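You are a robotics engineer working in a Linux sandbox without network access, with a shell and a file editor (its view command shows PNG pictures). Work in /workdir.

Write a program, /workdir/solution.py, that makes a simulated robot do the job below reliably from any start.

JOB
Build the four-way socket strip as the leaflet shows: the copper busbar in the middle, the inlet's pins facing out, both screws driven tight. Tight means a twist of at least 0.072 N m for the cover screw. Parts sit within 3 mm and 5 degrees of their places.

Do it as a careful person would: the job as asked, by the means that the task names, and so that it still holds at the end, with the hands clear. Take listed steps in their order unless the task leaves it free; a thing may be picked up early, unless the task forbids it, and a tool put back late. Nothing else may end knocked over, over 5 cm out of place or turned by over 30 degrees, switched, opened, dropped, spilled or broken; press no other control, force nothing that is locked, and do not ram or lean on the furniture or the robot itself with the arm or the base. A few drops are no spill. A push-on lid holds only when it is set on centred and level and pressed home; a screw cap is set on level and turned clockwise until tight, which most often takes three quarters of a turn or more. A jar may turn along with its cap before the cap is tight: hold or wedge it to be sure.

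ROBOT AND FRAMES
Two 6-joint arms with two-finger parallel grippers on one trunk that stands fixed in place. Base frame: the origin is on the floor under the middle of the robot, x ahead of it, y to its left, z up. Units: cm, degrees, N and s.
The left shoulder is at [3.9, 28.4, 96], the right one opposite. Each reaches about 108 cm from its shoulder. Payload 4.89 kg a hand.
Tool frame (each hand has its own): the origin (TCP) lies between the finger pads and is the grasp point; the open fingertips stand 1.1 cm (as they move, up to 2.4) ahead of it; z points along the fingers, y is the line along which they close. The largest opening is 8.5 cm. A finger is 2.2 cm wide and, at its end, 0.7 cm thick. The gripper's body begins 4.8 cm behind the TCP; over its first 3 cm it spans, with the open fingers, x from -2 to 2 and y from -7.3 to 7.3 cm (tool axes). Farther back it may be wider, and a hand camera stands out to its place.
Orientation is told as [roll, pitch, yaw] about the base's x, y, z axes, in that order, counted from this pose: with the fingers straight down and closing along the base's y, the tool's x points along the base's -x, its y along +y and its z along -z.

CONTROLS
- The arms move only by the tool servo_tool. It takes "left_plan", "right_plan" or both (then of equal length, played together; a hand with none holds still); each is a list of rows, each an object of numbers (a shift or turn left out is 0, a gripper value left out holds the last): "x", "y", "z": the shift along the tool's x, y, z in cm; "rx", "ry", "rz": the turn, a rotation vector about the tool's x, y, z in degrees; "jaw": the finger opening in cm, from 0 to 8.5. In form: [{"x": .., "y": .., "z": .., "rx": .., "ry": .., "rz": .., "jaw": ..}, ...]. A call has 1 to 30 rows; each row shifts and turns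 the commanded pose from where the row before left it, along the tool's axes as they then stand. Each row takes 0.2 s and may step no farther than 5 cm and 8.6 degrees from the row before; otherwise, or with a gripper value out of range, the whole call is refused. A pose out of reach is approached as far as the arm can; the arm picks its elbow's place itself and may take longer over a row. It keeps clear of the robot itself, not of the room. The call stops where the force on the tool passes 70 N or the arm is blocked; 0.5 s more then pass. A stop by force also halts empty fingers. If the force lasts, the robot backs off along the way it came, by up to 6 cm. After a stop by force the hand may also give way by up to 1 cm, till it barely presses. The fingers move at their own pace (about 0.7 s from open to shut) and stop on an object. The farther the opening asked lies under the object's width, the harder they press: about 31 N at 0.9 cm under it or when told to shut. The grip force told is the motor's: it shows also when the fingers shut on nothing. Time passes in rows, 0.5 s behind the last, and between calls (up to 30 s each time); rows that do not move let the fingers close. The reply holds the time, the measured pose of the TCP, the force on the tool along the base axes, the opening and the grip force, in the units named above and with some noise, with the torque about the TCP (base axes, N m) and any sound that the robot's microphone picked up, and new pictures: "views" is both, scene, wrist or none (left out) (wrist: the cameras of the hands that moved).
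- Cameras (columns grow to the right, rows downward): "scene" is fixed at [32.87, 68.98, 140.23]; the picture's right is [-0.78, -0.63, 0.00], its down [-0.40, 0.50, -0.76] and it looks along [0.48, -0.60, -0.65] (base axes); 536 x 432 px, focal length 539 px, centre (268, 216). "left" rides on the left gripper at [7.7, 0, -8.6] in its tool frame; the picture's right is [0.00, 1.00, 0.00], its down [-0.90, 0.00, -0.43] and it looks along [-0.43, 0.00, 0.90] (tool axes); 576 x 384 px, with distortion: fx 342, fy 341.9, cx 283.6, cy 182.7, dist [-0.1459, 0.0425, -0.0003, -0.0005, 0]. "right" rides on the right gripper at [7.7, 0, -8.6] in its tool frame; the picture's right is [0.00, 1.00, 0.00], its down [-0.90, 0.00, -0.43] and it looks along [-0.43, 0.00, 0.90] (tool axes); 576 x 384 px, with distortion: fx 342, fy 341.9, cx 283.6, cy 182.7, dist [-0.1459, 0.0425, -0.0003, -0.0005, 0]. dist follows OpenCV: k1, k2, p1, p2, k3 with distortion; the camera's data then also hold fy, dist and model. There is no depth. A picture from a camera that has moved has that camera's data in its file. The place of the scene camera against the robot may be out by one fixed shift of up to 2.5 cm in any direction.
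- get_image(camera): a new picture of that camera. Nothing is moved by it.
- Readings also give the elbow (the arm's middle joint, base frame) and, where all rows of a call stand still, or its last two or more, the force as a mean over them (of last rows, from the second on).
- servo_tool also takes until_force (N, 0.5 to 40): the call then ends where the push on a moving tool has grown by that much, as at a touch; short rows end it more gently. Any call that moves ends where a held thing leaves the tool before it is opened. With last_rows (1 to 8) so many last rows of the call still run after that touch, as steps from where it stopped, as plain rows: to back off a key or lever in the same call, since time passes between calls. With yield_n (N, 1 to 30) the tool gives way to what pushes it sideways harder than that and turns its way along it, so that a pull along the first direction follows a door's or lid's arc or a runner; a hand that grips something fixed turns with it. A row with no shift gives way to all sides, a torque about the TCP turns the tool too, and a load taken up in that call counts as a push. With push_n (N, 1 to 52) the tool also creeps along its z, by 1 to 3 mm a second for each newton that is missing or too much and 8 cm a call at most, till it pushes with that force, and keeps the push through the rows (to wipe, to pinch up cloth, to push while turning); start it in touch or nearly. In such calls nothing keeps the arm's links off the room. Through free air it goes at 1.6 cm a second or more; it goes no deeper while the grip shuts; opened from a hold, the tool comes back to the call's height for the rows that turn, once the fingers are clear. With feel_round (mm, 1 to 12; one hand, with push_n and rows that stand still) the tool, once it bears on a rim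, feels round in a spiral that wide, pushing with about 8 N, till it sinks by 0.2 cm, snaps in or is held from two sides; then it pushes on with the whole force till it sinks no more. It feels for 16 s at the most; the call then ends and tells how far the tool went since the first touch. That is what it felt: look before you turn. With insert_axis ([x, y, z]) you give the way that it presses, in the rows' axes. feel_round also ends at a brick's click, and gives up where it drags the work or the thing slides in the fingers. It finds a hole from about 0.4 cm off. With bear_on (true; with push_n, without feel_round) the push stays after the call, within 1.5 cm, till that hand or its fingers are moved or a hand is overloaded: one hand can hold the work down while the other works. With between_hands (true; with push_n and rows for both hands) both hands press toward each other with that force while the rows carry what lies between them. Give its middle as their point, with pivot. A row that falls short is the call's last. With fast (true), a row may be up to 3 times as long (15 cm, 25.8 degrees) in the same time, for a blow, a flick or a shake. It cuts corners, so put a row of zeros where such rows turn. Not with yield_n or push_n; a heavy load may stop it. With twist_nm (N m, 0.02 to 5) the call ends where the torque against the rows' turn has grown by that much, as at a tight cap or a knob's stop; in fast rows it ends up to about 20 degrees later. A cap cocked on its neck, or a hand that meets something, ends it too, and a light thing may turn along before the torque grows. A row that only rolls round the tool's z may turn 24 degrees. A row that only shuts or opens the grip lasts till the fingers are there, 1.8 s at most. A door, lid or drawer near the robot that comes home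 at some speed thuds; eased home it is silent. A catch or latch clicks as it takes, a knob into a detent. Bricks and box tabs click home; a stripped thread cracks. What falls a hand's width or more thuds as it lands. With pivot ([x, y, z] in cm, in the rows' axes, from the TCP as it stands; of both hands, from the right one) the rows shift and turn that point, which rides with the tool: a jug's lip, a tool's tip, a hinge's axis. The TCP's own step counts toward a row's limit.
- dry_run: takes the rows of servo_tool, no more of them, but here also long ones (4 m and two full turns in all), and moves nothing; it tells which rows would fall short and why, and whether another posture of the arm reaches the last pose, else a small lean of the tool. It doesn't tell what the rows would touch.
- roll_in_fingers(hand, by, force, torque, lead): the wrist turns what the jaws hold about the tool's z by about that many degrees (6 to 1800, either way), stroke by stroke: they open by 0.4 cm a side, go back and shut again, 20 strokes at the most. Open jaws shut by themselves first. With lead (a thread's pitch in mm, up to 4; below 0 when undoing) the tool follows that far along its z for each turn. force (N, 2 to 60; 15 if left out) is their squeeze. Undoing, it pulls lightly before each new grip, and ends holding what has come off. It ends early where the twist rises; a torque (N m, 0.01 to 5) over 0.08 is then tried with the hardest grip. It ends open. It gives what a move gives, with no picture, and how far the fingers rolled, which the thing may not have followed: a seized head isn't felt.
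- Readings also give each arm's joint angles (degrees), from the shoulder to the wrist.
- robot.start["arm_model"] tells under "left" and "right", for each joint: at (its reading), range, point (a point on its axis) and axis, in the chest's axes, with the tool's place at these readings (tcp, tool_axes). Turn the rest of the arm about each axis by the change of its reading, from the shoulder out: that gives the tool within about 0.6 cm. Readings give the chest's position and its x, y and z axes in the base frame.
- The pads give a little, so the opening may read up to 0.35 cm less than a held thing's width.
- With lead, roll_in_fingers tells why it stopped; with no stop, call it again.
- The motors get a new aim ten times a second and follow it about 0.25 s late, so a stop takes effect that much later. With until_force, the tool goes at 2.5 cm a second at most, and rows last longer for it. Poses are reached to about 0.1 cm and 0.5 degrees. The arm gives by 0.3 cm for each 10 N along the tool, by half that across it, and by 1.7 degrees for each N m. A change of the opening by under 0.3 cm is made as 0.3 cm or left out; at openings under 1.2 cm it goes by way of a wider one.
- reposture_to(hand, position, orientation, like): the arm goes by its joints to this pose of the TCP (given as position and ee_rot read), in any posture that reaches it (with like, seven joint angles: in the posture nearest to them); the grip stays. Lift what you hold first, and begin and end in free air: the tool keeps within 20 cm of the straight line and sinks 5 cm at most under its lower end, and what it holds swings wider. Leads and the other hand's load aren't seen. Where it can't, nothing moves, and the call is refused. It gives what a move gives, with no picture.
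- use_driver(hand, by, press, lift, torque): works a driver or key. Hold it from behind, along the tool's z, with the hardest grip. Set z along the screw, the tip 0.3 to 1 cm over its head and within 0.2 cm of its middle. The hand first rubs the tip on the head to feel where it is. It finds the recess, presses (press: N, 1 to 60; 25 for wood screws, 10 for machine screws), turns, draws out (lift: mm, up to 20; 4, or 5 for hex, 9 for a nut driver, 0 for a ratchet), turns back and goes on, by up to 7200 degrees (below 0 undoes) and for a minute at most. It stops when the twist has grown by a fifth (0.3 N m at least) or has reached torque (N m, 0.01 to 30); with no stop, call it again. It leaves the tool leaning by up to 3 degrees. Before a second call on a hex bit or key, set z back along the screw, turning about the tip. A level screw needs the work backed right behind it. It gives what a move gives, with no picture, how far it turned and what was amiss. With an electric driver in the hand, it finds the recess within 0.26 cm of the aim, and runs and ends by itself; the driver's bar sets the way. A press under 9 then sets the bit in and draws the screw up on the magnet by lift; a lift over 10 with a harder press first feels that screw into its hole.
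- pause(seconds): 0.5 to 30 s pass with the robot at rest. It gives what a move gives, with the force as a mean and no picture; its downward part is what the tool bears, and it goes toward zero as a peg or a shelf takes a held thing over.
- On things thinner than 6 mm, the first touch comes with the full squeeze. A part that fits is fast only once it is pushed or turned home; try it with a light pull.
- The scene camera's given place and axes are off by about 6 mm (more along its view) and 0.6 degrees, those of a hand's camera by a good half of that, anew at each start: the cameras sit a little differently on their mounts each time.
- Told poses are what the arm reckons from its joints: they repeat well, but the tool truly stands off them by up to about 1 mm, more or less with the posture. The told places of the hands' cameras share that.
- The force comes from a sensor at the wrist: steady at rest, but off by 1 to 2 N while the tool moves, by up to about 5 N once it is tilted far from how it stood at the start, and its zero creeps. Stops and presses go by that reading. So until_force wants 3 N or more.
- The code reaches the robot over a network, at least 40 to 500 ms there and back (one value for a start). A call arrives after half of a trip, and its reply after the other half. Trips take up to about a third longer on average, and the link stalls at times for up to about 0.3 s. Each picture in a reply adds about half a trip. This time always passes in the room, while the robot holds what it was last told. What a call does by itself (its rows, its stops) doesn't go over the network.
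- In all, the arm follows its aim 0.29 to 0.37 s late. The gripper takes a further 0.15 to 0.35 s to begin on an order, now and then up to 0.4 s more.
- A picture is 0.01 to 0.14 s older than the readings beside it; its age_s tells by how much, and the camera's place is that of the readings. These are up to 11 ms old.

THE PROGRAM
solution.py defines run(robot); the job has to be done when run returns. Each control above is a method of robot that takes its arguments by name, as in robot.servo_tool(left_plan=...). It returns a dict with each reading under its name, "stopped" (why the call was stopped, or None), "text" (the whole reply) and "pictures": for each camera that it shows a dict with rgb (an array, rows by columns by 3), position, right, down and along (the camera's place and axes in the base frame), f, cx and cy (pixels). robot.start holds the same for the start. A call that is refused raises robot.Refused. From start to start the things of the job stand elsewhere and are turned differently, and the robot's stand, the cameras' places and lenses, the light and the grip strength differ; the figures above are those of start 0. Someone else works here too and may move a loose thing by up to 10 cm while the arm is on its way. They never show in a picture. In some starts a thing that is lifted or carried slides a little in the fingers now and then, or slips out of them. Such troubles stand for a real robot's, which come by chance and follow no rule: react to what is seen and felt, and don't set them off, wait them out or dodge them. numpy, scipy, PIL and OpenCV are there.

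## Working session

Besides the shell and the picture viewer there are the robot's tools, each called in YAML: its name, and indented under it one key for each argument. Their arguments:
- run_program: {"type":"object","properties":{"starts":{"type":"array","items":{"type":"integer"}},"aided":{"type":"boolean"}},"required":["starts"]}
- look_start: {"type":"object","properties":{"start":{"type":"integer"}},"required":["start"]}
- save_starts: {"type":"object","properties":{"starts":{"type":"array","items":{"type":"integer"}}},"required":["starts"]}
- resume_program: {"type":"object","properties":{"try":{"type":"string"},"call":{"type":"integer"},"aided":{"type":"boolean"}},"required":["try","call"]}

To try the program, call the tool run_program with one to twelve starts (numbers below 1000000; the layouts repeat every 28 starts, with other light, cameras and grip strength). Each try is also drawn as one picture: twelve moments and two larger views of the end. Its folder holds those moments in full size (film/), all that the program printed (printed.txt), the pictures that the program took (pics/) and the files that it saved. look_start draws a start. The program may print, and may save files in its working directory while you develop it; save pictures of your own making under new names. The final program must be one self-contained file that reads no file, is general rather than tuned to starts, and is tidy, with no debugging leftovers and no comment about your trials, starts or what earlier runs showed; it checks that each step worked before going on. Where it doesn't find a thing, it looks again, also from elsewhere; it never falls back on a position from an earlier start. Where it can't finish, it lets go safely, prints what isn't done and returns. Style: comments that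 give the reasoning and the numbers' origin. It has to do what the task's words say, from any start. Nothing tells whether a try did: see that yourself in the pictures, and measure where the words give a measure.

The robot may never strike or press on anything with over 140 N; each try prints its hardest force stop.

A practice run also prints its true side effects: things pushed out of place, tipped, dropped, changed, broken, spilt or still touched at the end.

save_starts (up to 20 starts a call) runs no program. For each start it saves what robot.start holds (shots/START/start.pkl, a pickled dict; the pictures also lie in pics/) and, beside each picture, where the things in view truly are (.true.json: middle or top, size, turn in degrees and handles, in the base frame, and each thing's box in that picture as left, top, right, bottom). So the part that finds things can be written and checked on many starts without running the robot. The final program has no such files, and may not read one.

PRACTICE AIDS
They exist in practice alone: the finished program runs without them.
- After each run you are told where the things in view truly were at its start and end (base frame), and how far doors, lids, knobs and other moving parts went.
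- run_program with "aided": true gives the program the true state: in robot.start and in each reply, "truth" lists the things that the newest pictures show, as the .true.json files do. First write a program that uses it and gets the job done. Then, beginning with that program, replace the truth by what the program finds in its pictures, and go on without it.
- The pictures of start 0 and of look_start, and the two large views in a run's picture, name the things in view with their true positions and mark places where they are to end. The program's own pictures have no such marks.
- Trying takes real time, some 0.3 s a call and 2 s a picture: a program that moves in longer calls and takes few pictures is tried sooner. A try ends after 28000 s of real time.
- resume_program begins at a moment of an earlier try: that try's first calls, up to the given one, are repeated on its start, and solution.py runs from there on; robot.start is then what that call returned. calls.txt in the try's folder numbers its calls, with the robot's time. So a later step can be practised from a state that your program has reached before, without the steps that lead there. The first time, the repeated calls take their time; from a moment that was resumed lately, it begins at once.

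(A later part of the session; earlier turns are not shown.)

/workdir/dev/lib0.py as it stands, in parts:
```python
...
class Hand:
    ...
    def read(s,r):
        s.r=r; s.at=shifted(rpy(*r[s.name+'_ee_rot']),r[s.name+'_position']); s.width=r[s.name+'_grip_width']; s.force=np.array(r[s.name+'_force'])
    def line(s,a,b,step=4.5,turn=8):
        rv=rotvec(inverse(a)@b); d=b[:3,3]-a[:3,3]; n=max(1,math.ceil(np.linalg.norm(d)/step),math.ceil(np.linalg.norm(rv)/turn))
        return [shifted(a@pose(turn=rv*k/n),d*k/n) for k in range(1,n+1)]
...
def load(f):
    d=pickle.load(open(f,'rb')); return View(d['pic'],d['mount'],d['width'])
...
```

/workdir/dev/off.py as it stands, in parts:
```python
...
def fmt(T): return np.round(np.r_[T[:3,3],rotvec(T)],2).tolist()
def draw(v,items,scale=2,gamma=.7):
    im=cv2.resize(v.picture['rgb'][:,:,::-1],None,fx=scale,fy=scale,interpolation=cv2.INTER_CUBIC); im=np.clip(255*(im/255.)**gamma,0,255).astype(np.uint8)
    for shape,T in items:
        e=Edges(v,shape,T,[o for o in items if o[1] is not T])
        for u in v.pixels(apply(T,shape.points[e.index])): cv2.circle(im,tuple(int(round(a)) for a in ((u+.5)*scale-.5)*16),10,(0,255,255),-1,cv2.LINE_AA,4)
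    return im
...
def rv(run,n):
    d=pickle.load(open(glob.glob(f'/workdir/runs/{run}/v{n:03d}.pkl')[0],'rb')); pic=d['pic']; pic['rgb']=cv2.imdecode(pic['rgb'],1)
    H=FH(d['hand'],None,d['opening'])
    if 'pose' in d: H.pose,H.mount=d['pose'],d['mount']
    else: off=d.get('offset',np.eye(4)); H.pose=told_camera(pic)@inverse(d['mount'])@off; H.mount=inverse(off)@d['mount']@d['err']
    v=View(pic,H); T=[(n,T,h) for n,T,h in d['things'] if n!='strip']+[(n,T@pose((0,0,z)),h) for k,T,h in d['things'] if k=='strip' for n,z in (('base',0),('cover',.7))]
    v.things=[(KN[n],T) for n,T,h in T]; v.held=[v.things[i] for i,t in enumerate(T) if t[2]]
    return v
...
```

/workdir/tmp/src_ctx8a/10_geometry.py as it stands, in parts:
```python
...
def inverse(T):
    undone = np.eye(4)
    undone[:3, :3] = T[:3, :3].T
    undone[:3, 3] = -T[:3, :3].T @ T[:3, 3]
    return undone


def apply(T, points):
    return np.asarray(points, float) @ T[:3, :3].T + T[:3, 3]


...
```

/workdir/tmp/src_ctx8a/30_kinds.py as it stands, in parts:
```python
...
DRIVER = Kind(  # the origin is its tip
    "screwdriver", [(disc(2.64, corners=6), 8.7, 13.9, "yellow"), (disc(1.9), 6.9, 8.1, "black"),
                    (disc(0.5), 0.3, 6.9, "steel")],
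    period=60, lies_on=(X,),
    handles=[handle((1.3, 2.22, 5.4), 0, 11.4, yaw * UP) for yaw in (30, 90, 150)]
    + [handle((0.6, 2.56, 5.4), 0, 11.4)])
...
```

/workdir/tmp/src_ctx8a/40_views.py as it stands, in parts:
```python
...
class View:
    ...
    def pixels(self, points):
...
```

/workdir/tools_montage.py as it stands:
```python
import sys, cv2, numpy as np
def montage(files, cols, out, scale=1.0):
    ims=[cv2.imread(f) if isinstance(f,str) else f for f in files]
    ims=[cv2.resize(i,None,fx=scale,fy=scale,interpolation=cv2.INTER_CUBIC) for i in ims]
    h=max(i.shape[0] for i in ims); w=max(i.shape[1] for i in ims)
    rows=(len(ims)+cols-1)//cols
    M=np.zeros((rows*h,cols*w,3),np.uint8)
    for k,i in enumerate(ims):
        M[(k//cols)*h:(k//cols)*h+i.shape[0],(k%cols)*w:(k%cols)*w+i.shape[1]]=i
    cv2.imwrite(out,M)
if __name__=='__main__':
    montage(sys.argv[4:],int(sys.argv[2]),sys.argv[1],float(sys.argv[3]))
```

```bash
cd /workdir && cat src/90_job.py dev/devtail.py; cat dev/build.sh
```

```text
# ---------------------------------------------------------------------------------------------
# The job
# ---------------------------------------------------------------------------------------------

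# Seats in the base. Within a step of the leaflet, the parts that need the fingers beside them
# go in before their neighbours.
BUSBAR_SEATS = [(4.8, -1.4), (4.8, 1.4), (4.8, 0)]  # brass, brass, copper
SMALL_SEATS = {SURGE_BLOCK: (-12.2, 1.3), CUTOUT: (-12.2, -1.3), LENS: (-6.2, -1.7), INLET: (-15, 0), ROCKER: (-9.2, 0)}
# A screw is taken from the mat and held upright by one grasp, so the hand leans at both ends.
SCREW_TILTS = (60, 55)
SCREW_ENTRY = 0.8  # how deep it goes before the fingertips meet the cover; let go, it drops onto its thread
# A screw's hole takes it within 1 mm, so places 1.4 mm apart leave no gap. The grasp errs most along its x.
PECKS = sorted(np.vstack([disc(0.28, corners=6)[:, ::-1], disc(0.54, corners=12)]), key=lambda at: length(at * (1, 1.3)))
TIGHT = 0.13  # N m: well over the 0.072 asked for, and half of what turns the whole strip on the mat


class Seat(NamedTuple):
    holder: Thing
    local: np.ndarray  # the part's pose in its holder
    depth: float  # how much higher the part stands when it bears on the rim

    @property
    def pose(self):
        return self.holder.pose @ self.local

    def turned_like(self, part, T):
        """This seat in the one of the part's equivalent turns that is nearest to T."""
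        return self._replace(local=min(part.kind.alike(self.local),
                                       key=lambda local: length(rotvec(inverse(T) @ self.holder.pose @ local))))

    def holds(self, part):
        """Is the part here, with no corner of it left up on the rim?"""
        misses = [apply(part.pose, part.kind.hull) - apply(T, part.kind.hull) for T in part.kind.alike(self.pose)]
        return any(length(miss[:, :2]).max() < 1 and -0.5 < miss[:, 2].min() and miss[:, 2].max() < 0.6 * self.depth
                   for miss in misses)


class Assembly(Worker):
    def __init__(self, robot):
        super().__init__(robot)
        self.base, self.cover, self.driver, self.block = (self.bench.all(kind)[0]
                                                          for kind in (BASE, COVER, DRIVER, DRIVER_BLOCK))
        self.driving_hand = None
        stock = self.bench.all
        busbars, inserts = zip(stock(BRASS) + stock(COPPER), BUSBAR_SEATS), zip(stock(INSERT), ((x, 0) for x in SOCKETS))
        self.seats = {  # in the leaflet's order
            **{part: Seat(self.base, pose((*place, POCKET_FLOOR)), 0.7) for part, place in [*busbars, *inserts]},
            **{part: Seat(insert, pose((0, 0, RECESS_FLOOR)), 0.3) for part, insert in zip(stock(SHUTTER), stock(INSERT))},
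            **{stock(kind)[0]: Seat(self.base, pose((*place, POCKET_FLOOR)), 0.7) for kind, place in SMALL_SEATS.items()}}

    def survey(self):
        """Finds everything, and the error of each hand's camera from views of the base."""
        views = self.overview()
        self.bench.map_room(views)
        self.bench.take_stock(views)
        if self.base.lost:
            self.search_bench()
        self.bench.map_room(views)
        for hand in self.hands[::-1]:
            point = min((apply(self.base.pose, (x, 0, 1)) for x in (-8, 0, 8)), key=lambda p: length(p - hand.shoulder))
            close = self.look_round(point, 6, 21, [hand])
            T, agreement = calibrate(hand, BASE, self.base.pose, close)
            self.note("calibrated", hand.name, agreement, hand.mount, T)  # DEV
            views += close
        for thing in self.bench.stock:
            thing.lose()
        self.bench.take_stock(views)
        self.note("missing", [thing.kind.name for thing in self.bench.lost])  # DEV
        self.search_bench()
        self.bench.map_room(views)
        self.driving_hand = min(self.hands, key=lambda hand: length(hand.shoulder - self.block.middle))

    def aim_at(self, part, seat):
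        """Measures the held part and what takes it in one picture, so that the arm's errors cancel."""
        view = part.holder.look()
        self.measure_held(part, view)
        return self.confirm(seat.holder.root, [view])

    def push_in(self, part, seat):
        """Lowers the held part into its seat, and lets go."""
        hand, depth, press = part.holder, seat.depth, 4 if part.kind is SCREW else 12

        def goal(height=0.0):
            return raised(seat.pose @ inverse(part.local), height)

        def is_home():
            return hand.pose[2, 3] - goal()[2, 3] < 0.6 * min(depth, 0.5)

        for _ in range(3):
            if part.kind is COVER:  # it would hide the base
                aside = 6.5 * seat.pose[:3, 1] * np.sign(-seat.pose[0, 1])
                self.travel(hand, hand.within_reach(shifted(goal(4.5), aside)))
            else:
                self.travel(hand, hand.within_reach(goal(depth + 4)))
            if not self.aim_at(part, seat):
                continue
            if not hand.reaches(goal(), 0.2):
                break
            hand.go(hand.within_reach(goal(depth + 4)))
            hand.descend(goal(depth + 1.6), goal(depth + 0.6))
            if part.kind is not COVER and not self.aim_at(part, seat):
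                continue
            hand.settle(goal(depth + 0.6), part.kind.radius)
            self.note("settled", inverse(goal(depth + 0.6)) @ hand.pose)  # DEV
            hand.touch(goal(-0.8), press)
            self.note("touch gap", hand.pose[2, 3] - goal()[2, 3], inverse(goal()) @ hand.pose, hand.force)  # DEV
            if part.kind is SCREW:  # it would fold over in the fingers if it were rubbed on the cover
                for at in itertools.takewhile(lambda _: not is_home(), PECKS):
                    over = shifted(goal(depth), flat(0, 0, 0, yaw_and_tilt(hand.pose)[0])[:3, :2] @ at)
                    hand.go(raised(hand.pose, 1.6), raised(over, 1.4), raised(over, 0.4), step=0.6)
                    hand.touch(raised(over, -depth - 0.8), press)
                    self.note("peck", at, flat(0, 0, 0, -yaw_and_tilt(hand.pose)[0])[:3, :3] @ (hand.pose - goal())[:3, 3])  # DEV
            elif not is_home():
                hand.play([hand.pose] * 3, push_n=10, feel_round=3, insert_axis=[*map(float, -hand.pose[2, :3])])
                hand.touch(raised(hand.pose, -depth - 0.8), press)
                self.note("felt", hand.pose[2, 3] - goal()[2, 3], inverse(goal()) @ hand.pose, hand.force)  # DEV
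            if is_home():
                return self.let_go(part, seat.pose)
            hand.rise(2)
        raise Setback(f"the {part.kind.name} does not go into its seat")

    def sits(self, part, seat, views):
        """Measures from these views how the part has come to sit, and tells whether that is as it should."""
        if part.kind is SCREW:  # on its thread, its head is 0.45 cm above the cover
            head, plain = find_head(raised(seat.pose, SCREW_ENTRY), views)
            self.note("head", head, plain)  # DEV
            return plain > 0.65 and length(head[:2]) < 0.2 and head[2] < 0.8
        shape, others = self.bench.shape_of(part), self.bench.others(part)
        fits = [fit(shape, seat.pose, views, ANY_POSE, others, doubt) for doubt in (0, 0.7)]
        T, quality = max(fits, key=lambda found: found[1])
        if part.kind is COVER and quality > 0.4 and np.abs(apply(T, COVER.hull) - apply(seat.pose, COVER.hull))[:, 2].max() < 0.25:
            self.base.put(flat(*T[:2, 3], BENCH_TOP, yaw_of(T)))  # it is down all round, so the hidden base went with it
        part.put(right_way_round(part.kind, T, views, others) if part.kind is INLET else T)
        self.note("inspect", part.kind.name, quality, inverse(seat.pose) @ T, seat.holds(part), *[f[1] for f in fits])  # DEV
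        return quality > 0.25 and seat.holds(part)

    def inspect(self, part, seat):
        views = self.look_round(part.middle, 3, 18 + part.kind.radius / 3)
        if part.kind is not COVER:
            self.confirm(seat.holder.root, views)
        if not self.sits(part, seat, views):
            part.lose()
            raise Setback(f"the {part.kind.name} does not sit as it should")
        part.put(seat.pose, seat.holder)

    def fit_part(self, part, seat, tilts=UPRIGHT):
        def plan():
            return plan_grasp(self.bench, self.hands, part, part.kind.alike(seat.pose), tilts, tightest=0, tilt_cost=0.02)

        if part.holder is not seat.holder:
            grasp = None if seat.holds(part) else self.fetch(part, plan, self.hands)
            seat = seat.turned_like(part, grasp.goal if grasp else part.pose)
            if grasp:
                self.push_in(part, seat)
            self.inspect(part, seat)

    def check_parts(self):
        """Looks the parts over once more, and refits any that later work has jolted out of its seat."""
        views = [view for x in (-11, 0, 9) for view in self.look_round(apply(self.base.pose, (x, 0, 2)), 2, 21)]
        self.confirm(self.base, views)
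        for part, seat in self.seats.items():
            if part.holder is seat.holder and part.kind not in (COPPER, BRASS):  # the inserts hold those down
                seat = seat.turned_like(part, part.pose)
                if self.sits(part, seat, views):
                    part.put(seat.pose, seat.holder)
                else:
                    part.lose()
        self.find_lost()
        for part, seat in self.seats.items():
            self.fit_part(part, seat)

    def place_base(self):
        """Shifts the base, if need be, so that the screwdriver's hand reaches both screws upright."""
        def beyond_reach(points):
            return np.maximum(length(points - self.driving_hand.shoulder[:2]).max(-1) - 88, 0)

        for _ in range(4):
            if beyond_reach(apply(self.base.pose, [(x, 0, 0) for x in SCREW_HOLES])[:, :2]) < 1:
                return
            places = self.bench.free_places(self.base, np.eye(4), yaw_of(self.base.pose) + SLIGHT_TURNS, beyond_reach)
            if not self.move(self.base, [T for merit, T in places if merit > places[0][0] - 0.3]):
                break
        raise Setback("there is no place for the base within the screwdriver's reach")

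    def fit_cover(self):
        seat = Seat(self.base, pose((0, 0, COVER_SEAT)), 0.5)
        if length(self.cover.middle - self.base.middle) > 4:  # else it is on already, perhaps askew
            self.place_base()
            self.check_parts()
        self.fit_part(self.cover, seat)

    def drive(self, screw, seat):
        driver, hand = self.driver, self.driving_hand

        def plan():
            return plan_grasp(self.bench, [hand], driver, DRIVER.alike(raised(driver.pose, 5)), (0,))

        def goal(height):
            """The tool's pose with the tip that high over the cover, and the wrist in the middle of its range."""
            tip = raised(seat.pose, SCREW_ENTRY + height)
            return min((tip @ flat(0, 0, 0, yaw) @ inverse(driver.local) for yaw in range(0, 360, 15)),
                       key=lambda T: abs(hand.posture(T)[1]))

        self.fit_part(screw, seat, SCREW_TILTS)
        if driver.holder is not hand:
            self.put_driver_back()
            self.fetch(driver, plan, [hand])
        self.travel(hand, goal(4))
        if not self.aim_at(driver, seat):
            raise Setback("the strip has moved")
        hand.descend(goal(1.5))  # 0.6 cm over the head
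        hand.settle(goal(1.5), 10)
        for _ in range(8):  # a screw takes 6.5 turns, and a call makes about two
            reply = hand.call("use_driver", hand=hand.name, by=3600, press=10, lift=4, torque=TIGHT)
            grown, height = "twist" in (reply["stopped"] or ""), driver.pose[2, 3] - BENCH_TOP - STRIP_TOP
            self.note("drove", reply["turned"], inverse(raised(seat.pose, SCREW_ENTRY)) @ driver.pose, reply["stopped"])  # DEV
            # It is tight once it resists at the very start of a call, with its head (0.35 cm) down on the cover.
            if grown and reply["turned"] < 12 and height < 0.6:
                return hand.rise(3)
            if reply["stopped"] and not grown:
                break
        screw.put(screw.pose)  # to be looked at anew
        raise Setback("the screw does not come tight")

    def put_driver_back(self):
        seat = Seat(self.block, pose((0, 0, BLOCK_FLOOR)), BLOCK_TOP - BLOCK_FLOOR)
        hand = self.driver.holder
        if isinstance(hand, Hand):
            local = min((seat.local @ flat(0, 0, 0, yaw) for yaw in range(0, 360, 15)),
                        key=lambda T: abs(hand.posture(self.block.pose @ T @ inverse(self.driver.local))[1]))
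            seat = seat._replace(local=local)
            self.push_in(self.driver, seat)
            self.inspect(self.driver, seat)
        elif not self.driver.holder:
            self.fit_part(self.driver, seat, (45, 55, -45, -55))

    def tidy_up(self):
        self.put_driver_back()
        block, home = self.block, self.block.first_taken_at
        for _ in range(3):
            if home is None or length((block.pose - home)[:2, 3]) < 2.5:
                return
            # It is square, and was never turned by as much as an eighth of a turn.
            yaw = yaw_of(block.pose) + wrap(yaw_of(home) - yaw_of(block.pose), 90)
            self.move(block, [flat(*home[:3, 3] - short * X, yaw + turn) for turn in (0, -10, 10) for short in (0, 1.5)])
        raise Setback("the screwdriver's block cannot be put back")

    def steps(self):
        """What is to be done and how, in the leaflet's order."""
        screws = [(screw, Seat(self.base, pose((x, 0, STRIP_TOP - SCREW_ENTRY)), SCREW_ENTRY))
                  for screw, x in zip(self.bench.all(SCREW), SCREW_HOLES)]
        return [("finding the parts", self.survey),
                *((f"fitting the {part.kind.name}", functools.partial(self.fit_part, part, seat))
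                  for part, seat in self.seats.items()),
                ("fitting the cover", self.fit_cover),
                *(("setting a screw in", functools.partial(self.fit_part, *screw, SCREW_TILTS)) for screw in screws),
                *(("driving a screw", functools.partial(self.drive, *screw)) for screw in screws),
                ("putting the screwdriver back", self.tidy_up)]

    def free_hands(self):
        """Backs out of whatever went wrong and puts down what the hands still hold."""
        for hand in self.hands:
            if hand.is_out and hand.pose[2, 3] < BENCH_TOP + 25:
                hand.rise(5)
            for thing in [thing for thing in self.bench.stock if thing.holder is hand]:
                hand.set_jaw(0)
                if hand.opening > 0.08 and thing is self.driver:
                    self.put_driver_back()
                    continue
                if hand.opening > 0.08:
                    self.put_aside(thing)
                thing.lose()

    def attempt(self, step):
        """Carries a step out, with a few fresh starts. Returns the last setback if it never worked."""
        last = None
        for _ in range(15):
            try:
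                if last:
                    self.free_hands()
                    self.find_lost()
                step()
                return None
            except Setback as setback:
                self.note("SETBACK", setback)  # DEV
                last = setback
        return last

    def work(self):
        steps = self.steps()
        for number, (_, step) in enumerate(steps):
            setback = self.attempt(step)
            if setback:
                print(f"Giving up, since {setback}. Not done: {', '.join(name for name, _ in steps[number:])}.")
                break
        for finish in [self.free_hands] + [functools.partial(self.travel, hand, hand.park) for hand in self.hands]:
            try:
                finish()
            except Setback as setback:
                print(f"The hands are not clear, since {setback}.")


def run(robot):
    Assembly(robot).work()


# DEV ONLY
import pickle, traceback, copy
_LOG = open('log.txt', 'w'); _S = {'t': 0, 'pic': 0, 'call': 0}
def _f(a):
    if isinstance(a, Grasp):
        T = a.goal @ inverse(a.held)
        return f'{a.hand.name} tool{np.round(a.tool[:3,3],2).tolist()} open {a.opening:.1f} goal{np.round(T[:3,3],1).tolist()} yt{np.round(yaw_and_tilt(T)).tolist()}'
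    if isinstance(a, np.ndarray) and a.shape == (4, 4):
        return '[' + ' '.join(f'{x:.2f}' for x in a[:3, 3]) + ' | ' + ' '.join(f'{x:.1f}' for x in rotvec(a)) + ']'
    if isinstance(a, np.ndarray): return str(np.round(a, 2).tolist())
    if isinstance(a, (float, np.floating)): return f'{a:.2f}'
    return str(a)
def _note(self, *a):
    _LOG.write(f"{_S['t']:.0f}s c{_S['call']} p{_S['pic']} " + ' '.join(map(_f, a)) + '\n'); _LOG.flush()
Worker.note = _note
_hn = Hand.note; _SEEN = set()
def _hnote(self, r):
    _S['t'] = r['time_s']
    for t in r.get('truth') or ():
        if t['name'] not in _SEEN: _SEEN.add(t['name']); _note(None, 'TRUTH', {k: v for k, v in t.items() if k != 'box'})
    for l in r.get('text', '').split('\n'):
        if l and not l.startswith(('time_s', 'left_', 'right_', 'chest', 'stops so far')) and 'changed by as much as was asked' not in l and 'joints allow' not in l and _S['call']: _note(None, '   >>', l[:220])
    return _hn(self, r)
Hand.note = _hnote
_look = Hand.look
def _hlook(self):
    v = _look(self); _S['pic'] += 1
    pic = dict(v.picture); pic['rgb'] = cv2.imencode('.png', pic['rgb'])[1]
    pickle.dump(dict(pic=pic, hand=self.name, opening=self.opening, mount=self.mount, pose=self.pose,
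                     things=[(t.kind.name, t.pose, isinstance(t.holder, Hand)) for t in _S['w'].bench.things]), open(f"v{_S['pic']:03d}.pkl", 'wb'))
    return v
Hand.look = _hlook
class _R:
    def __init__(s, r): s.r = r; s.start = r.start; s.Refused = r.Refused
    def __getattr__(s, n):
        def f(**k):
            _S['call'] += 1
            return getattr(s.r, n)(**k)
        return f
_init = Worker.__init__
def _winit(self, robot): _S['w'] = self; _init(self, robot)
Worker.__init__ = _winit
def _save(w, n):
    T = w._all; idx = lambda h: h.name if isinstance(h, Hand) else T.index(h) if h else None
    pickle.dump(dict(things=[(t.kind.name, t.local, idx(t.holder), t.lost, t in w.bench.stock) for t in T], on_mat=np.packbits(w.bench.on_mat), clutter=w.bench.clutter[::5, ::5].copy(),
        hands=[(h.mount, h.pads, h.pose, h.opening) for h in w.hands], home=[t.first_taken_at for t in T], dh=w.driving_hand.name, S={k: v for k, v in _S.items() if k != 'w'}), open(f'state{n:02d}.pkl', 'wb'))
def _load(w, f):
    d = pickle.load(open(f, 'rb')); K = {k.name: k for k in globals().values() if isinstance(k, Kind)}; T = w._all
    for t, (n, l, h, lost, _) in zip(T, d['things']): t.kind, t.local, t.lost, t.holder = K[n], l, lost, None if h is None else T[h] if isinstance(h, int) else w.hands[h == 'right']
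    w.bench.stock = [t for t, x in zip(T, d['things']) if x[4]]
    w.bench.on_mat = np.unpackbits(d['on_mat']).reshape(w.bench.on_mat.shape) > 0; w.bench.clutter = np.kron(d['clutter'], np.ones((5, 5), np.float32))
    for h, x in zip(w.hands, d['hands']): h.mount, h.pads, h.pose, h.opening = x
    w.driving_hand = w.hands[d['dh'] == 'right']
    for t, x in zip(T, d['home']): t.first_taken_at = x
    _S.update(d['S'])
RESUME = None
STOP = 99
SKIP = ()
if SKIP: Assembly.check_parts = lambda self: None
_steps = Assembly.steps
def _dsteps(self):
    first = 0; self._all = list(self.bench.stock); steps = _steps(self)
    if RESUME:
        _load(self, f'/workdir/runs/{RESUME[0]}/state{RESUME[1]:02d}.pkl'); first = RESUME[1]
    def wrap_(n, name, step):
        done = []
        def f():
            if n and not done: _save(self, n); self.note('=== step', n); done.append(1)
            step()
        return name, f
    return [wrap_(n, *s) for n, s in enumerate(steps) if first <= n < STOP and n not in SKIP]
Assembly.steps = _dsteps
_hinit = Hand.__init__
def _hi(self, robot, name):
    if RESUME: robot.start = pickle.load(open('/workdir/shots/0/start.pkl', 'rb'))
    _hinit(self, robot, name)
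Hand.__init__ = _hi
#EXP
_run = run
def run(robot):
    try: _run(_R(robot))
    except Exception:
        _note(None, traceback.format_exc()); print(traceback.format_exc()[-400:])
    print('end', _S['t'], _S['call'], _S['pic'])
#!/bin/bash
# dev/build.sh [run step]: builds solution.py with dev logging; with arguments, for resuming at that step
cd /workdir; cat src/*.py dev/devtail.py > solution.py
if [ -n "$1" ]; then sed -i "s/^RESUME = None/RESUME = ('$1', $2)/" solution.py; grep "=== step $2\$" runs/$1/log.txt; fi
if [ -n "$3" ]; then sed -i "s/^STOP = 99/STOP = $3/" solution.py; fi
if [ -n "$SKIP" ]; then sed -i "s/^SKIP = ()/SKIP = $SKIP/" solution.py; fi
if [ -n "$EXP" ]; then sed -i "/^#EXP/r $EXP" solution.py; fi
python3 -m py_compile solution.py; date
```

```bash
cd /workdir && cat dev/e13.py; echo ------; cat dev/off.py; echo ------; cat dev/held.py; echo -----; cat dev/f28.py; echo ----; cat dev/t1.py; ls runs | tail -30
```

```text
import pickle
def run(robot):
    st = robot.start; robot.start = pickle.load(open('/workdir/shots/0/start.pkl', 'rb'))
    h = Hand(robot, 'right'); h.note(st); log = open('log.txt', 'w')
    d = pickle.load(open('/workdir/runs/026_start45/v156.pkl', 'rb')); local = inverse(d['pose']) @ [T for n, T, held in d['things'] if held][0]
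    def show(k, tag, r):
        t = {t['name']: t for t in r['truth']}
        print(k, tag, h.opening, r['right_force'], r['right_moment'], *[(n[6:9], t[n]['centre'], t[n]['tilt']) for n in ('strip base', 'strip cover', 'cover screw')], (r['stopped'] or '')[:20], *[l for l in r['text'].split('\n') if 'heard' in l], file=log, flush=True)
        return t
    show(0, 'look', h.play([h.pose], views='wrist'))
    head = apply(h.pose @ local, 2.16 * UP); print('head in tool', apply(local, 2.16 * UP), tip_reach(0.87))
    def swing(to, head, T0):
        goal = turned(T0, (to - yaw_and_tilt(T0)[1]) * T0[:3, 1], head); a = yaw_and_tilt(h.pose)[1]
        n = max(1, math.ceil(abs(to - a) / 2))
        poses = [turned(T0, (x - yaw_and_tilt(T0)[1]) * T0[:3, 1], head) for x in np.linspace(a, to, n + 1)[1:]]
        return h.play(poses + poses[-1:])
    T0 = h.pose
    swing(6, head, T0); swing(3, head, T0)
    z = h.pose[2, 3]; r = h.go(raised(h.pose, -1.2), step=0.08, until_force=4); show(0, f'down {z - h.pose[2, 3]:.2f}', r)
    t = show(0, 'open', h.play([h.pose], jaw=h.opening + 0.6))
    rng = np.random.default_rng(5); c = lambda t, n: np.array(t[n]['centre'])
    for k in range(1, 29):
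        yaw = 126 if k < 3 else [90, 40, 0, -20, 150, 175, 110][k // 4 % 7] + rng.uniform(-8, 8)
        head = c(t, 'cover screw') + 1.0 * UP
        T0 = tool_pose(head, yaw, 0) @ pose((0.85, 0, -2.0))
        if not h.reaches(turned(T0, -29 * T0[:3, 1], head), 0.3): print('skip', round(yaw), end=' '); continue
        h.go(raised(h.pose, 1.5), raised(T0, 1.5), T0, jaw=1.8, step=0.7)
        b = show(k, 'grip', h.play([h.pose], jaw=0))
        if abs(h.opening - 0.87) > 0.15: print(k, 'opening', h.opening); break
        lift = rng.uniform(0.66, 0.85); h.go(raised(h.pose, lift)); head = head + lift * UP + rng.normal(0, 0.04, 3); T0 = h.pose
        try:
            t1 = show(k, 'away', swing(-29, head, T0)); t2 = show(k, 'back', swing(5, head, T0))
            z = h.pose[2, 3]; r = h.go(raised(h.pose, -1.3), step=0.1, until_force=4); t3 = show(k, f'down {z - h.pose[2, 3]:.2f}', r)
            t = show(k, 'open', h.play([h.pose], jaw=h.opening + 0.6))
        except Setback as e: print(k, e); break
        print(f"{yaw:.0f}:{t2['cover screw']['tilt']}/{c(t3, 'cover screw')[2]}/{length(c(t, 'strip base') - c(b, 'strip base')):.1f}", end=' ')
        if abs(c(t, 'cover screw')[2] - 77.4) > 0.15 or abs(c(t, 'strip cover')[2] - 76.2) > 0.15: print('BAD', t['cover screw']['centre'], t['cover screw']['tilt']); break
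------
import sys,glob,pickle,json,time; sys.path.insert(0,'/workdir')
from tools_montage import montage
for f in sorted(glob.glob('/workdir/src/*.py')): exec(compile(open(f).read(),f,'exec'))
np.set_printoptions(suppress=True,precision=2,linewidth=200)
_st=pickle.load(open('/workdir/shots/0/start.pkl','rb'))
def told_camera(p): return framed(p['right'],p['down'],p['along'],p['position'])
class FH:
    def __init__(s,name,D=None,opening=8.5):
        s.name=name; s.opening=opening
        s.told_mount=inverse(shifted(FINGERS_DOWN,_st[name+'_position']))@told_camera(_st['pictures'][name]); s.mount=s.told_mount@(np.eye(4) if D is None else D)
    def view(s,pic): s.pose=told_camera(pic)@inverse(s.told_mount); return View(pic,s)
CALS=pickle.load(open('/workdir/tmp/cals.pkl','rb'))
def survey(s,cal=True):
    out=[]
    for h in ('left','right'):
        H=FH(h,CALS[s,h] if cal else None); out+=[H.view(pickle.load(open(f'/workdir/survey/{s}/{h}_{k}.pkl','rb'))['pic']) for k in range(4)]
    return out
def truth(s): return json.load(open(f'/workdir/shots/{s}/pics/000_scene.true.json'))['things']
def fmt(T): return np.round(np.r_[T[:3,3],rotvec(T)],2).tolist()
def draw(v,items,scale=2,gamma=.7):
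    im=cv2.resize(v.picture['rgb'][:,:,::-1],None,fx=scale,fy=scale,interpolation=cv2.INTER_CUBIC); im=np.clip(255*(im/255.)**gamma,0,255).astype(np.uint8)
    for shape,T in items:
        e=Edges(v,shape,T,[o for o in items if o[1] is not T])
        for u in v.pixels(apply(T,shape.points[e.index])): cv2.circle(im,tuple(int(round(a)) for a in ((u+.5)*scale-.5)*16),10,(0,255,255),-1,cv2.LINE_AA,4)
    return im
def crop(v,items,half=40,scale=3):
    u=v.pixels(apply(items[0][1],items[0][0].middle))*scale
    return cv2.getRectSubPix(draw(v,items,scale),(2*half*scale,2*half*scale),(float(u[0]),float(u[1])))
KN={k.name:k for k in list(globals().values()) if isinstance(k,Kind)}
def rv(run,n):
    d=pickle.load(open(glob.glob(f'/workdir/runs/{run}/v{n:03d}.pkl')[0],'rb')); pic=d['pic']; pic['rgb']=cv2.imdecode(pic['rgb'],1)
    H=FH(d['hand'],None,d['opening'])
    if 'pose' in d: H.pose,H.mount=d['pose'],d['mount']
    else: off=d.get('offset',np.eye(4)); H.pose=told_camera(pic)@inverse(d['mount'])@off; H.mount=inverse(off)@d['mount']@d['err']
    v=View(pic,H); T=[(n,T,h) for n,T,h in d['things'] if n!='strip']+[(n,T@pose((0,0,z)),h) for k,T,h in d['things'] if k=='strip' for n,z in (('base',0),('cover',.7))]
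    v.things=[(KN[n],T) for n,T,h in T]; v.held=[v.things[i] for i,t in enumerate(T) if t[2]]
    return v
def zoom(v,p,items,half=60,scale=3,gamma=.6):
    u=(v.pixels(np.array(p,float))+.5)*scale-.5
    return cv2.getRectSubPix(draw(v,items,scale,gamma),(2*half*scale,2*half*scale),(float(u[0]),float(u[1])))
def run_views(run,ns,cal=None):
    """views of a run with the mounts as they were after calibration"""
    st=pickle.load(open(sorted(glob.glob(f'/workdir/runs/{run}/state*.pkl'))[0],'rb')); vs=[rv(run,n) for n in ns]
    for v in vs: v.hand.mount=st['hands'][v.hand.name=='right'][0]
    return vs
def why(v,S,T,oth,half=80,scale=3,at=None):
    """overlay: red = edge not found, blue = paint wrong, green = fine"""
    e=Edges(v,S,T,oth); pts,rate,miss,sure=e.match(T,2); found=sure/(1+(miss/np.maximum(.9,.045*length(rate)))**4)
    im=draw(v,[],scale,.8)
    for u,f,p,o in zip(v.pixels(pts),found,e.painted,e.outline): cv2.circle(im,tuple(int(a) for a in (u+.5)*scale),1,(0,0,255) if f<.5 else (255,0,0) if o and p<.5 else (0,255,0),-1)
    u=(v.pixels(apply(T,S.middle if at is None else at))+.5)*scale
    return cv2.getRectSubPix(im,(2*half*scale,2*half*scale),(float(u[0]),float(u[1])))
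------
exec(open('/workdir/dev/off.py').read())
# usage: held.py run:n ...   (believed pose before the picture, then fitted)
ims=[]
for a in sys.argv[1:]:
    r,n=a.split(':'); v=rv(r,int(n))
    k,T0=v.held[0]; o=[x for x in v.things if x[1] is not T0]
    fr=framed(np.cross(v.tool[:3,1],UP),v.tool[:3,1],UP,apply(v.tool,(0,0,tip_reach(v.hand.opening)-.5)))
    T,q=fit(k,T0,[v],(.1,.05,.01,.03,.05,.1),o,frame=fr)
    p=apply(T,k.middle) if k.radius<4 else apply(v.tool,[0,0,3])
    im=zoom(v,p,[(k,T)],half=90,scale=2,gamma=.5); cv2.putText(im,f'{a[4:]} q{q:.2f}',(3,14),0,.45,(255,255,255),1); ims.append(im)
while len(ims)%4: ims.append(ims[0]*0)
cv2.imwrite('/workdir/tmp/a.png',np.vstack([np.hstack(ims[i:i+4]) for i in range(0,len(ims),4)]))
-----
exec(open('/workdir/dev/off.py').read())
vs=[rv('026_start28',n) for n in range(1,9)]
b=Bench(); b.map_room(vs)
fits=search(BASE,BASE.rests[:1],vs,WORK_AREA,b.floor,[],6)
for q,T in sorted(fits,key=lambda f:-f[0])[:5]: print(round(q,2),fmt(T))
print([ (t['name'],t.get('middle'),t.get('turn')) for t in truth(0) if 'base' in t['name']])
q,T=max(fits,key=lambda f:f[0])
near=sorted(vs,key=lambda v:length(v.camera[:3,3]-T[:3,3]))[:3]
for v in near: print(v.hand.name,fit(BASE,T,[v],ON_BENCH,[],0.5)[1])
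cv2.imwrite('tmp/a.png',np.hstack([why(v,BASE,T,[],110,2) for v in near]))
----
exec(open('/workdir/dev/off.py').read())
NAME={'strip base':BASE,'brass busbar':BRASS,'copper busbar':COPPER,'socket insert':INSERT,'safety shutter':SHUTTER,'power inlet':INLET,'overload cutout':CUTOUT,'surge block':SURGE_BLOCK,'rocker unit':ROCKER}
for s in map(int,sys.argv[1:]):
    vs=survey(s); B=Bench(); t=time.time(); B.map_room(vs); B.take_stock(vs); miss=[t.kind.name for t in B.lost]; B.map_room(vs)
    print(s,f'{time.time()-t:.0f}s',miss,' '.join(f'{t.kind.name[:5]} {t.quality*100:.0f}' for t in B.things if t.quality<.45))
    for th in truth(s):
        k=NAME.get(th['name'])
        if not k: continue
        d=[(length(t.pose[:2,3]-th['centre'][:2]),wrap(yaw_of(t.pose)-th['yaw'],k.period)) for t in B.all(k)]
        d=min(d) if d else (99,0)
        if d[0]>.4 or abs(d[1])>12: print('     MISS',th['name'],th['centre'],np.round(d,1))
    pickle.dump([(t.kind.name,t.pose) for t in B.things],open(f'/workdir/tmp/found{s}.pkl','wb'))
    np.savez_compressed(f'/workdir/tmp/room{s}.npz',on_mat=B.on_mat,clutter=B.clutter)
    h=B.heights()-74; im=np.dstack([np.clip(h*9,0,255),B.on_mat*70,np.clip(h*60,0,255)]).astype(np.uint8); cv2.imwrite(f'/workdir/tmp/room{s}.png',cv2.resize(im[::-1,::-1],None,fx=.25,fy=.25,interpolation=cv2.INTER_AREA))
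019_start3
020_start0
020_start3
020_start6
020_start9
021_start0
022_start0
023_start4
023_start9
024_start4
025_start9
026_start28
026_start31
026_start34
026_start37
026_start45
026_start48
026_start50
026_start53
027_start45
028_start45
029_start45
030_start45
031_start45
032_start45
033_start45
034_start45
035_start45
036_start45
037_start45
```

```bash
cd /workdir && for s in 31 34 37 45 48 50 53; do echo "== $s"; grep -E "held (screwdriver|cover)|gripped (screwdriver|cover)" runs/026_start$s/log.txt | awk '{ $1=""; print }' | cut -c1-95 | head -16; done
```

```text
== 31
 c477 p123 gripped cover 5.89 5.90 [0.08 -0.01 0.04 | -0.4 0.0 0.0]
 c480 p124 held cover 0.87 [-0.00 -0.00 0.02 | -0.0 -0.0 0.0]
 c583 p142 gripped screwdriver 2.29 2.22 [0.01 -0.00 -0.02 | -0.2 -0.4 -0.2]
 c586 p143 held screwdriver 0.59 [-0.02 0.02 0.00 | -0.0 0.0 -0.0]
 c594 p144 held screwdriver 0.51 [0.08 -0.02 -0.00 | 0.0 0.0 0.0]
 c610 p145 held screwdriver 0.57 [0.21 -0.00 -0.00 | 0.0 0.0 0.0]
 c613 p146 held screwdriver 0.56 [0.02 -0.00 0.00 | 0.0 -0.0 0.0]
 c620 p147 held screwdriver 0.62 [0.04 -0.00 0.00 | 0.0 -0.0 0.0]
 c623 p148 held screwdriver 0.61 [-0.01 -0.00 0.00 | 0.0 -0.0 0.0]
 c629 p149 held screwdriver 0.60 [0.01 0.00 0.00 | 0.0 -0.0 -0.0]
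 c632 p150 held screwdriver 0.64 [-0.02 -0.01 0.00 | 0.0 -0.0 0.0]
 c643 p151 held screwdriver 0.59 [-0.01 0.01 -0.00 | -0.0 0.0 0.0]
 c646 p152 held screwdriver 0.60 [0.01 0.00 -0.00 | 0.0 0.0 -0.0]
 c659 p153 held screwdriver 0.57 [0.00 -0.01 -0.00 | 0.0 0.0 0.0]
 c662 p154 held screwdriver 0.58 [-0.00 -0.00 -0.00 | 0.0 0.0 0.0]
 c675 p155 held screwdriver 0.45 [-0.16 0.00 -0.00 | 0.0 0.0 0.0]
== 34
 c460 p123 gripped cover 5.89 5.90 [0.04 -0.07 0.11 | -0.2 -0.3 -0.2]
 c463 p124 held cover 0.91 [0.04 0.00 0.00 | -0.0 -0.0 -0.1]
 c576 p144 gripped screwdriver's block 6.99 7.00 [0.03 0.00 -0.03 | 0.0 -0.0 0.1]
 c585 p145 gripped screwdriver 2.24 2.22 [-0.02 0.01 0.03 | 0.4 0.2 0.2]
 c588 p146 held screwdriver 0.54 [0.08 0.00 -0.00 | 0.0 0.0 0.0]
 c601 p147 held screwdriver 0.56 [-0.01 -0.01 -0.00 | 0.0 0.0 0.0]
 c614 p148 held screwdriver 0.52 [0.00 0.00 -0.00 | 0.0 0.0 0.0]
 c617 p149 held screwdriver 0.56 [0.00 0.00 -0.00 | -0.0 0.0 -0.0]
 c634 p153 gripped screwdriver's block 6.99 7.00 [-0.01 0.03 0.02 | -0.3 -0.1 -0.3]
== 37
 c496 p134 gripped cover 5.89 5.90 [-0.08 -0.05 -0.03 | -0.2 -0.3 0.3]
 c499 p135 held cover 0.79 [-0.01 -0.01 0.01 | 0.0 -0.0 0.0]
 c590 p152 gripped screwdriver 2.24 2.22 [0.06 -0.02 -0.01 | -0.3 -0.1 -0.2]
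 c593 p153 held screwdriver 0.57 [0.03 -0.01 -0.00 | -0.0 0.0 -0.0]
 c607 p154 held screwdriver 0.49 [-0.02 0.00 -0.00 | 0.0 0.0 0.0]
 c620 p155 held screwdriver 0.50 [-0.00 0.00 -0.00 | 0.0 0.0 -0.0]
 c623 p156 held screwdriver 0.48 [-0.00 -0.00 -0.00 | 0.0 0.0 0.0]
== 45
 c542 p141 gripped cover 5.89 5.90 [0.09 -0.00 -0.02 | -0.0 -0.1 0.0]
 c545 p142 held cover 0.88 [0.01 0.01 0.02 | 0.0 -0.0 0.0]
== 48
 c628 p162 gripped cover 5.89 5.90 [0.04 0.02 0.06 | -0.2 -0.2 -0.2]
 c640 p163 gripped cover 5.89 5.90 [-0.06 0.02 0.04 | -0.2 0.3 -0.0]
 c667 p173 gripped cover 5.89 5.90 [0.02 -0.00 0.03 | 0.3 0.2 0.3]
 c671 p174 held cover 0.97 [0.01 0.02 0.02 | 0.0 -0.0 0.1]
 c1468 p470 gripped screwdriver's block 6.99 7.00 [-0.07 -0.03 -0.07 | -0.1 -0.0 0.1]
 c1477 p471 gripped screwdriver 2.24 2.22 [-0.10 -0.02 0.07 | 0.1 -0.2 -0.1]
 c1480 p472 held screwdriver 0.54 [0.12 -0.00 -0.00 | 0.0 0.0 0.0]
 c1490 p473 held screwdriver 0.73 [0.17 -0.00 0.00 | 0.0 -0.0 0.0]
 c1493 p474 held screwdriver 0.71 [-0.00 0.00 0.00 | 0.0 -0.0 0.0]
 c1504 p475 held screwdriver 0.71 [-0.03 0.00 0.00 | -0.0 0.0 -0.0]
 c1507 p476 held screwdriver 0.70 [0.00 0.00 -0.00 | 0.0 0.0 0.0]
 c1535 p483 gripped screwdriver 2.24 2.22 [0.03 0.05 -0.03 | -0.1 0.3 -0.0]
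 c1538 p484 held screwdriver 0.53 [0.00 -0.00 0.00 | 0.0 0.0 0.0]
 c1551 p485 held screwdriver 0.69 [0.18 0.00 -0.00 | -0.0 0.0 -0.0]
 c1554 p486 held screwdriver 0.63 [-0.01 -0.00 -0.00 | -0.0 0.0 -0.0]
 c1563 p487 held screwdriver 0.62 [0.01 -0.00 -0.00 | 0.0 0.0 0.0]
== 50
 c453 p123 gripped cover 5.88 5.90 [-0.01 0.00 0.01 | 0.1 -0.2 0.2]
 c456 p124 held cover 0.84 [-0.04 0.01 0.02 | 0.0 -0.0 0.0]
 c545 p141 gripped screwdriver 2.24 2.22 [0.05 0.04 -0.07 | 0.1 0.1 -0.1]
 c548 p142 held screwdriver 0.53 [0.06 -0.00 -0.00 | -0.0 0.0 0.0]
 c560 p143 held screwdriver 0.52 [-0.00 -0.00 -0.00 | 0.0 0.0 0.0]
 c574 p144 held screwdriver 0.52 [-0.00 0.00 -0.00 | 0.0 0.0 0.0]
 c577 p145 held screwdriver 0.53 [-0.00 0.00 -0.00 | 0.0 0.0 0.0]
== 53
 c483 p128 gripped cover 5.88 5.90 [-0.01 -0.02 0.04 | -0.2 0.4 -0.0]
 c486 p129 held cover 0.31 [-0.02 -0.02 0.00 | -0.0 -0.0 -0.0]
 c524 p142 gripped cover 5.88 5.90 [-0.00 0.01 0.01 | -0.3 0.5 -0.4]
 c527 p143 held cover 0.94 [-0.03 -0.01 0.01 | 0.0 -0.0 -0.3]
```

```bash
cd /workdir && export OMP_NUM_THREADS=1 OPENBLAS_NUM_THREADS=1 && cat > dev/h2.py <<'E'
exec(open('/workdir/dev/off.py').read())
ims=[]
for a in sys.argv[1:]:
    r,n=a.split(':'); v=rv('026_start'+r,int(n)); k,T0=v.held[0]
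    im=draw(v,[(k,T0)],1,.7)[0:384,130:440].copy(); cv2.putText(im,a,(3,14),0,.45,(255,255,255),1); ims.append(im)
cv2.imwrite('/workdir/tmp/a.png',np.hstack(ims))
E
python3 dev/h2.py 31:143 31:145 31:156 53:129
```

```text
(no output)
```

View /workdir/tmp/a.png

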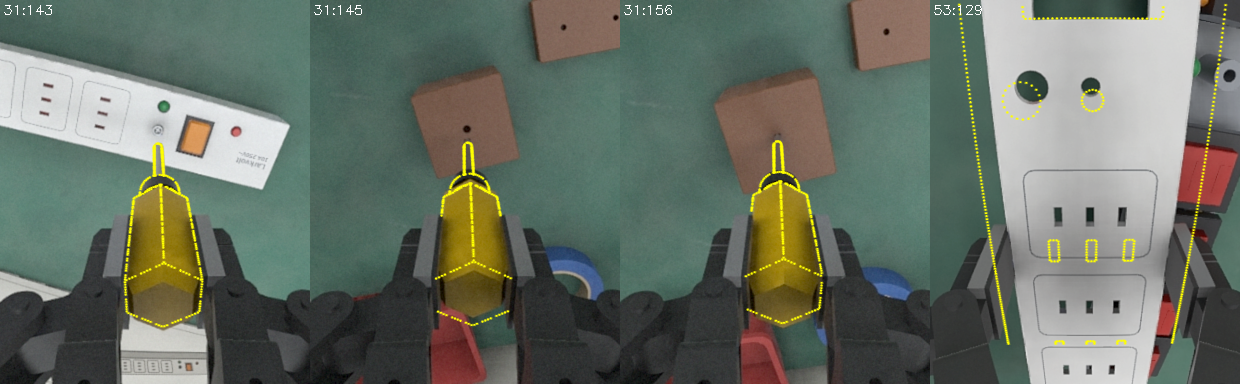

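```bash
cd /workdir && grep -n "gripped screwdriver " runs/026_start31/log.txt | cut -c1-120; awk '/c583 /{f=1} f' runs/026_start31/log.txt | grep -E "SETBACK|gripped|plan|move|looked|>>" | cut -c1-170 | head -40
```

```text
268:1578s c583 p142 gripped screwdriver 2.29 2.22 [0.01 -0.00 -0.02 | -0.2 -0.4 -0.2]
437:2741s c858 p195 gripped screwdriver 2.61 2.56 [-0.00 0.01 -0.01 | -0.0 0.1 -0.1]
441:2773s c870 p196 gripped screwdriver 2.61 2.56 [0.07 0.02 0.00 | -0.2 0.3 0.0]
1578s c583 p142 gripped screwdriver 2.29 2.22 [0.01 -0.00 -0.02 | -0.2 -0.4 -0.2]
1658s c588 p143    >> turned: 814.0
1709s c589 p143    >> turned: 912.0
1753s c590 p143    >> turned: 425.0
1753s c590 p143    >> stopped: the twist has grown
1765s c591 p143    >> turned: 3.0
1765s c591 p143    >> stopped: the twist has grown
1840s c599 p144    >> turned: 512.0
1892s c600 p144    >> turned: 912.0
1948s c601 p144    >> turned: 634.0
1948s c601 p144    >> stopped: the twist has grown
1962s c602 p144    >> turned: 3.0
1962s c602 p144    >> stopped: the twist has grown
1970s c603 p144    >> turned: 3.0
1970s c603 p144    >> stopped: the twist has grown
1978s c604 p144    >> turned: 3.0
1978s c604 p144    >> stopped: the twist has grown
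1988s c605 p144    >> turned: 3.0
1988s c605 p144    >> stopped: the twist has grown
1996s c606 p144    >> turned: 3.0
1996s c606 p144    >> stopped: the twist has grown
1996s c606 p144 SETBACK the screw does not come tight
2015s c616 p146 SETBACK the hand met something on its way down
2030s c625 p148 SETBACK the hand met something on its way down
2065s c639 p150    >> the right tool went since the first touch: [-0.31, 0.2, -4.21]
2065s c639 p150    >> stopped in row 3 (right hand): it sank and bears again, or is held from two sides; the commanded pose is now the measured one
2121s c655 p152    >> the right tool went since the first touch: [-0.19, 0.03, 0.01]
2155s c669 p154    >> the right tool went since the first touch: [-0.02, -0.27, -1.52]
2155s c669 p154    >> stopped in row 3 (right hand): it sank and bears again, or is held from two sides; the commanded pose is now the measured one
2160s c671 p154 SETBACK the screwdriver does not go into its seat
2200s c684 p156    >> the right tool went since the first touch: [-0.15, -0.11, 0.0]
2244s c698 p158    >> the right tool went since the first touch: [-0.11, -0.02, -0.01]
2287s c712 p160    >> the right tool went since the first touch: [-0.21, -0.04, -0.01]
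2292s c714 p160 SETBACK the screwdriver does not go into its seat
2334s c728 p162    >> the right tool went since the first touch: [-0.17, -0.11, -0.01]
2378s c742 p164    >> the right tool went since the first touch: [0.05, -0.27, -0.05]
2421s c756 p166    >> the right tool went since the first touch: [0.19, -0.05, -0.08]
2426s c758 p166 SETBACK the screwdriver does not go into its seat
2469s c772 p168    >> the right tool went since the first touch: [0.07, 0.15, -0.11]
2506s c782 p170    >> the right tool went since the first touch: [-0.1, -0.17, -0.17]
```

```bash
cd /workdir && export OMP_NUM_THREADS=1 OPENBLAS_NUM_THREADS=1 && sed -n 434,462p runs/026_start31/log.txt | cut -c1-150; python3 dev/h2.py 31:197 31:198 31:200 31:202
```

```text
2723s c852 p194 plan screwdriver None
2723s c852 p194 move screwdriver right tool[-2.03, -0.02, 11.41] open 4.6 goal[68.0, -4.5, 77.4] yt[60.0, -6.0] False
2732s c854 p195 confirm screwdriver 0.55 [-0.00 0.07 0.06 | 0.4 0.0 -0.0] 0.55 0.52
2741s c858 p195 gripped screwdriver 2.61 2.56 [-0.00 0.01 -0.01 | -0.0 0.1 -0.1]
2755s c862 p195 set down -0.13
2760s c864 p195 plan screwdriver right tool[-1.76, 0.0, 12.49] open 4.6 goal[91.3, -54.4, 87.3] yt[3.0, -39.0]
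2764s c866 p196 confirm screwdriver 0.63 [0.00 -0.05 0.00 | 0.1 0.0 -0.0] 0.63 0.63
2773s c870 p196 gripped screwdriver 2.61 2.56 [0.07 0.02 0.00 | -0.2 0.3 0.0]
2782s c873 p197 held screwdriver 0.44 [-0.07 0.00 -0.00 | 0.0 -0.0 0.0]
2782s c873 p197 confirm screwdriver's block 0.82 [0.17 0.03 0.00 | 0.0 -0.0 -0.0] 0.80 0.82
2787s c876 p198 held screwdriver 0.43 [-0.03 -0.01 -0.00 | 0.0 -0.0 0.0]
2787s c876 p198 confirm screwdriver's block 0.74 [-0.01 0.02 0.00 | -0.0 -0.0 0.1] 0.74 0.74
2792s c878 p198 settled [0.07 -0.00 0.08 | 0.2 -0.1 0.0]
2796s c879 p198 touch gap 4.79 [-2.99 0.03 -3.74 | 0.4 -0.5 -0.1] [1.4, 0.5, 1.7]
2813s c880 p198    >> the right tool went since the first touch: [-0.01, -0.16, -0.05]
2816s c881 p198 felt 4.73 [-2.94 -0.15 -3.71 | -0.1 -0.9 -0.1] [1.2, 0.9, 4.2]
2820s c884 p199 held screwdriver 0.44 [0.01 0.06 -0.00 | -0.0 -0.0 0.0]
2820s c884 p199 confirm screwdriver's block 0.83 [-0.02 -0.06 0.00 | -0.0 -0.0 0.3] 0.83 0.83
2826s c887 p200 held screwdriver 0.43 [0.01 0.00 -0.00 | 0.0 -0.0 0.0]
2826s c887 p200 confirm screwdriver's block 0.75 [0.02 -0.02 0.00 | 0.0 -0.0 -0.2] 0.75 0.75
2828s c888 p200 settled [-0.01 0.01 -0.03 | -0.0 0.2 -0.2]
2832s c889 p200 touch gap 4.77 [-2.96 0.03 -3.75 | -0.0 -0.4 -0.3] [0.2, 1.1, 2.0]
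2849s c890 p200    >> the right tool went since the first touch: [0.22, 0.01, -0.07]
2853s c891 p200 felt 4.68 [-3.15 -0.05 -3.48 | -0.2 -0.9 -0.3] [1.4, 0.7, 3.7]
2857s c894 p201 held screwdriver 0.37 [-0.16 0.03 -0.00 | -0.0 -0.0 -0.0]
2857s c894 p201 confirm screwdriver's block 0.84 [0.01 0.03 0.00 | 0.0 -0.0 -0.1] 0.79 0.84
2862s c897 p202 held screwdriver 0.39 [0.01 0.02 -0.00 | -0.0 -0.0 -0.0]
2862s c897 p202 confirm screwdriver's block 0.74 [0.01 -0.02 0.00 | 0.0 -0.0 -0.1] 0.74 0.74
2873s c902 p202 settled [-0.00 -0.01 -0.00 | 0.0 -0.2 -0.1]
```

View /workdir/tmp/a.png

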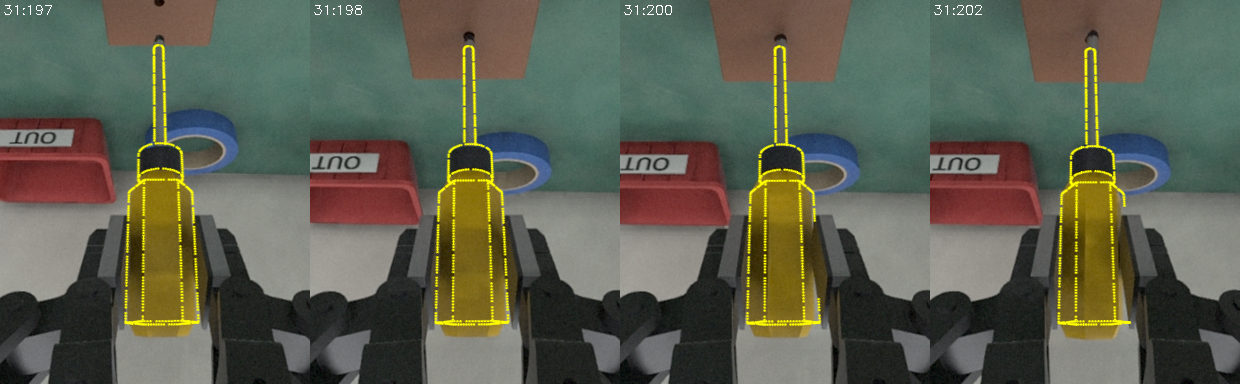

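```bash
cd /workdir && export OMP_NUM_THREADS=1 OPENBLAS_NUM_THREADS=1 && cat > dev/h3.py <<'E'
exec(open('/workdir/dev/off.py').read())
v=rv('026_start31',197); k,T0=v.held[0]
im=draw(v,[],2,.6)
for z in np.arange(0,15.1,1):
    u=(v.pixels(apply(T0,(0,0,z)))+.5)*2; cv2.line(im,(int(u[0])+90,int(u[1])),(int(u[0])+100,int(u[1])),(0,0,255)); cv2.putText(im,f'{z:.0f}',(int(u[0])+102,int(u[1])+4),0,.4,(0,0,255))
a=im[:768,440:720]
v=rv('026_start31',196); T=[T for k,T in v.things if k is DRIVER][0]
b=draw(v,[],2,.6)
for z in np.arange(0,15.1,1):
    u=(v.pixels(apply(T,(0,0,z)))+.5)*2; cv2.circle(b,(int(u[0]),int(u[1])),1,(0,0,255),-1)
print(fmt(inverse(v.camera)@T))
cv2.imwrite('tmp/a.png',np.hstack([a,b[:768,400:760]]))
E
python3 dev/h3.py; python3 - <<'E'
import json,glob
for s in (0,3):
  for f in glob.glob(f'/workdir/shots/{s}/pics/*.true.json'):
    for t in json.load(open(f))['things']:
        if 'driv' in t['name'] or 'sheath' in t['name']: print(s,{k:v for k,v in t.items() if k!='box'})
E
```

```text
[0.21, -5.08, 24.68, -87.56, -87.59, -55.54]
```

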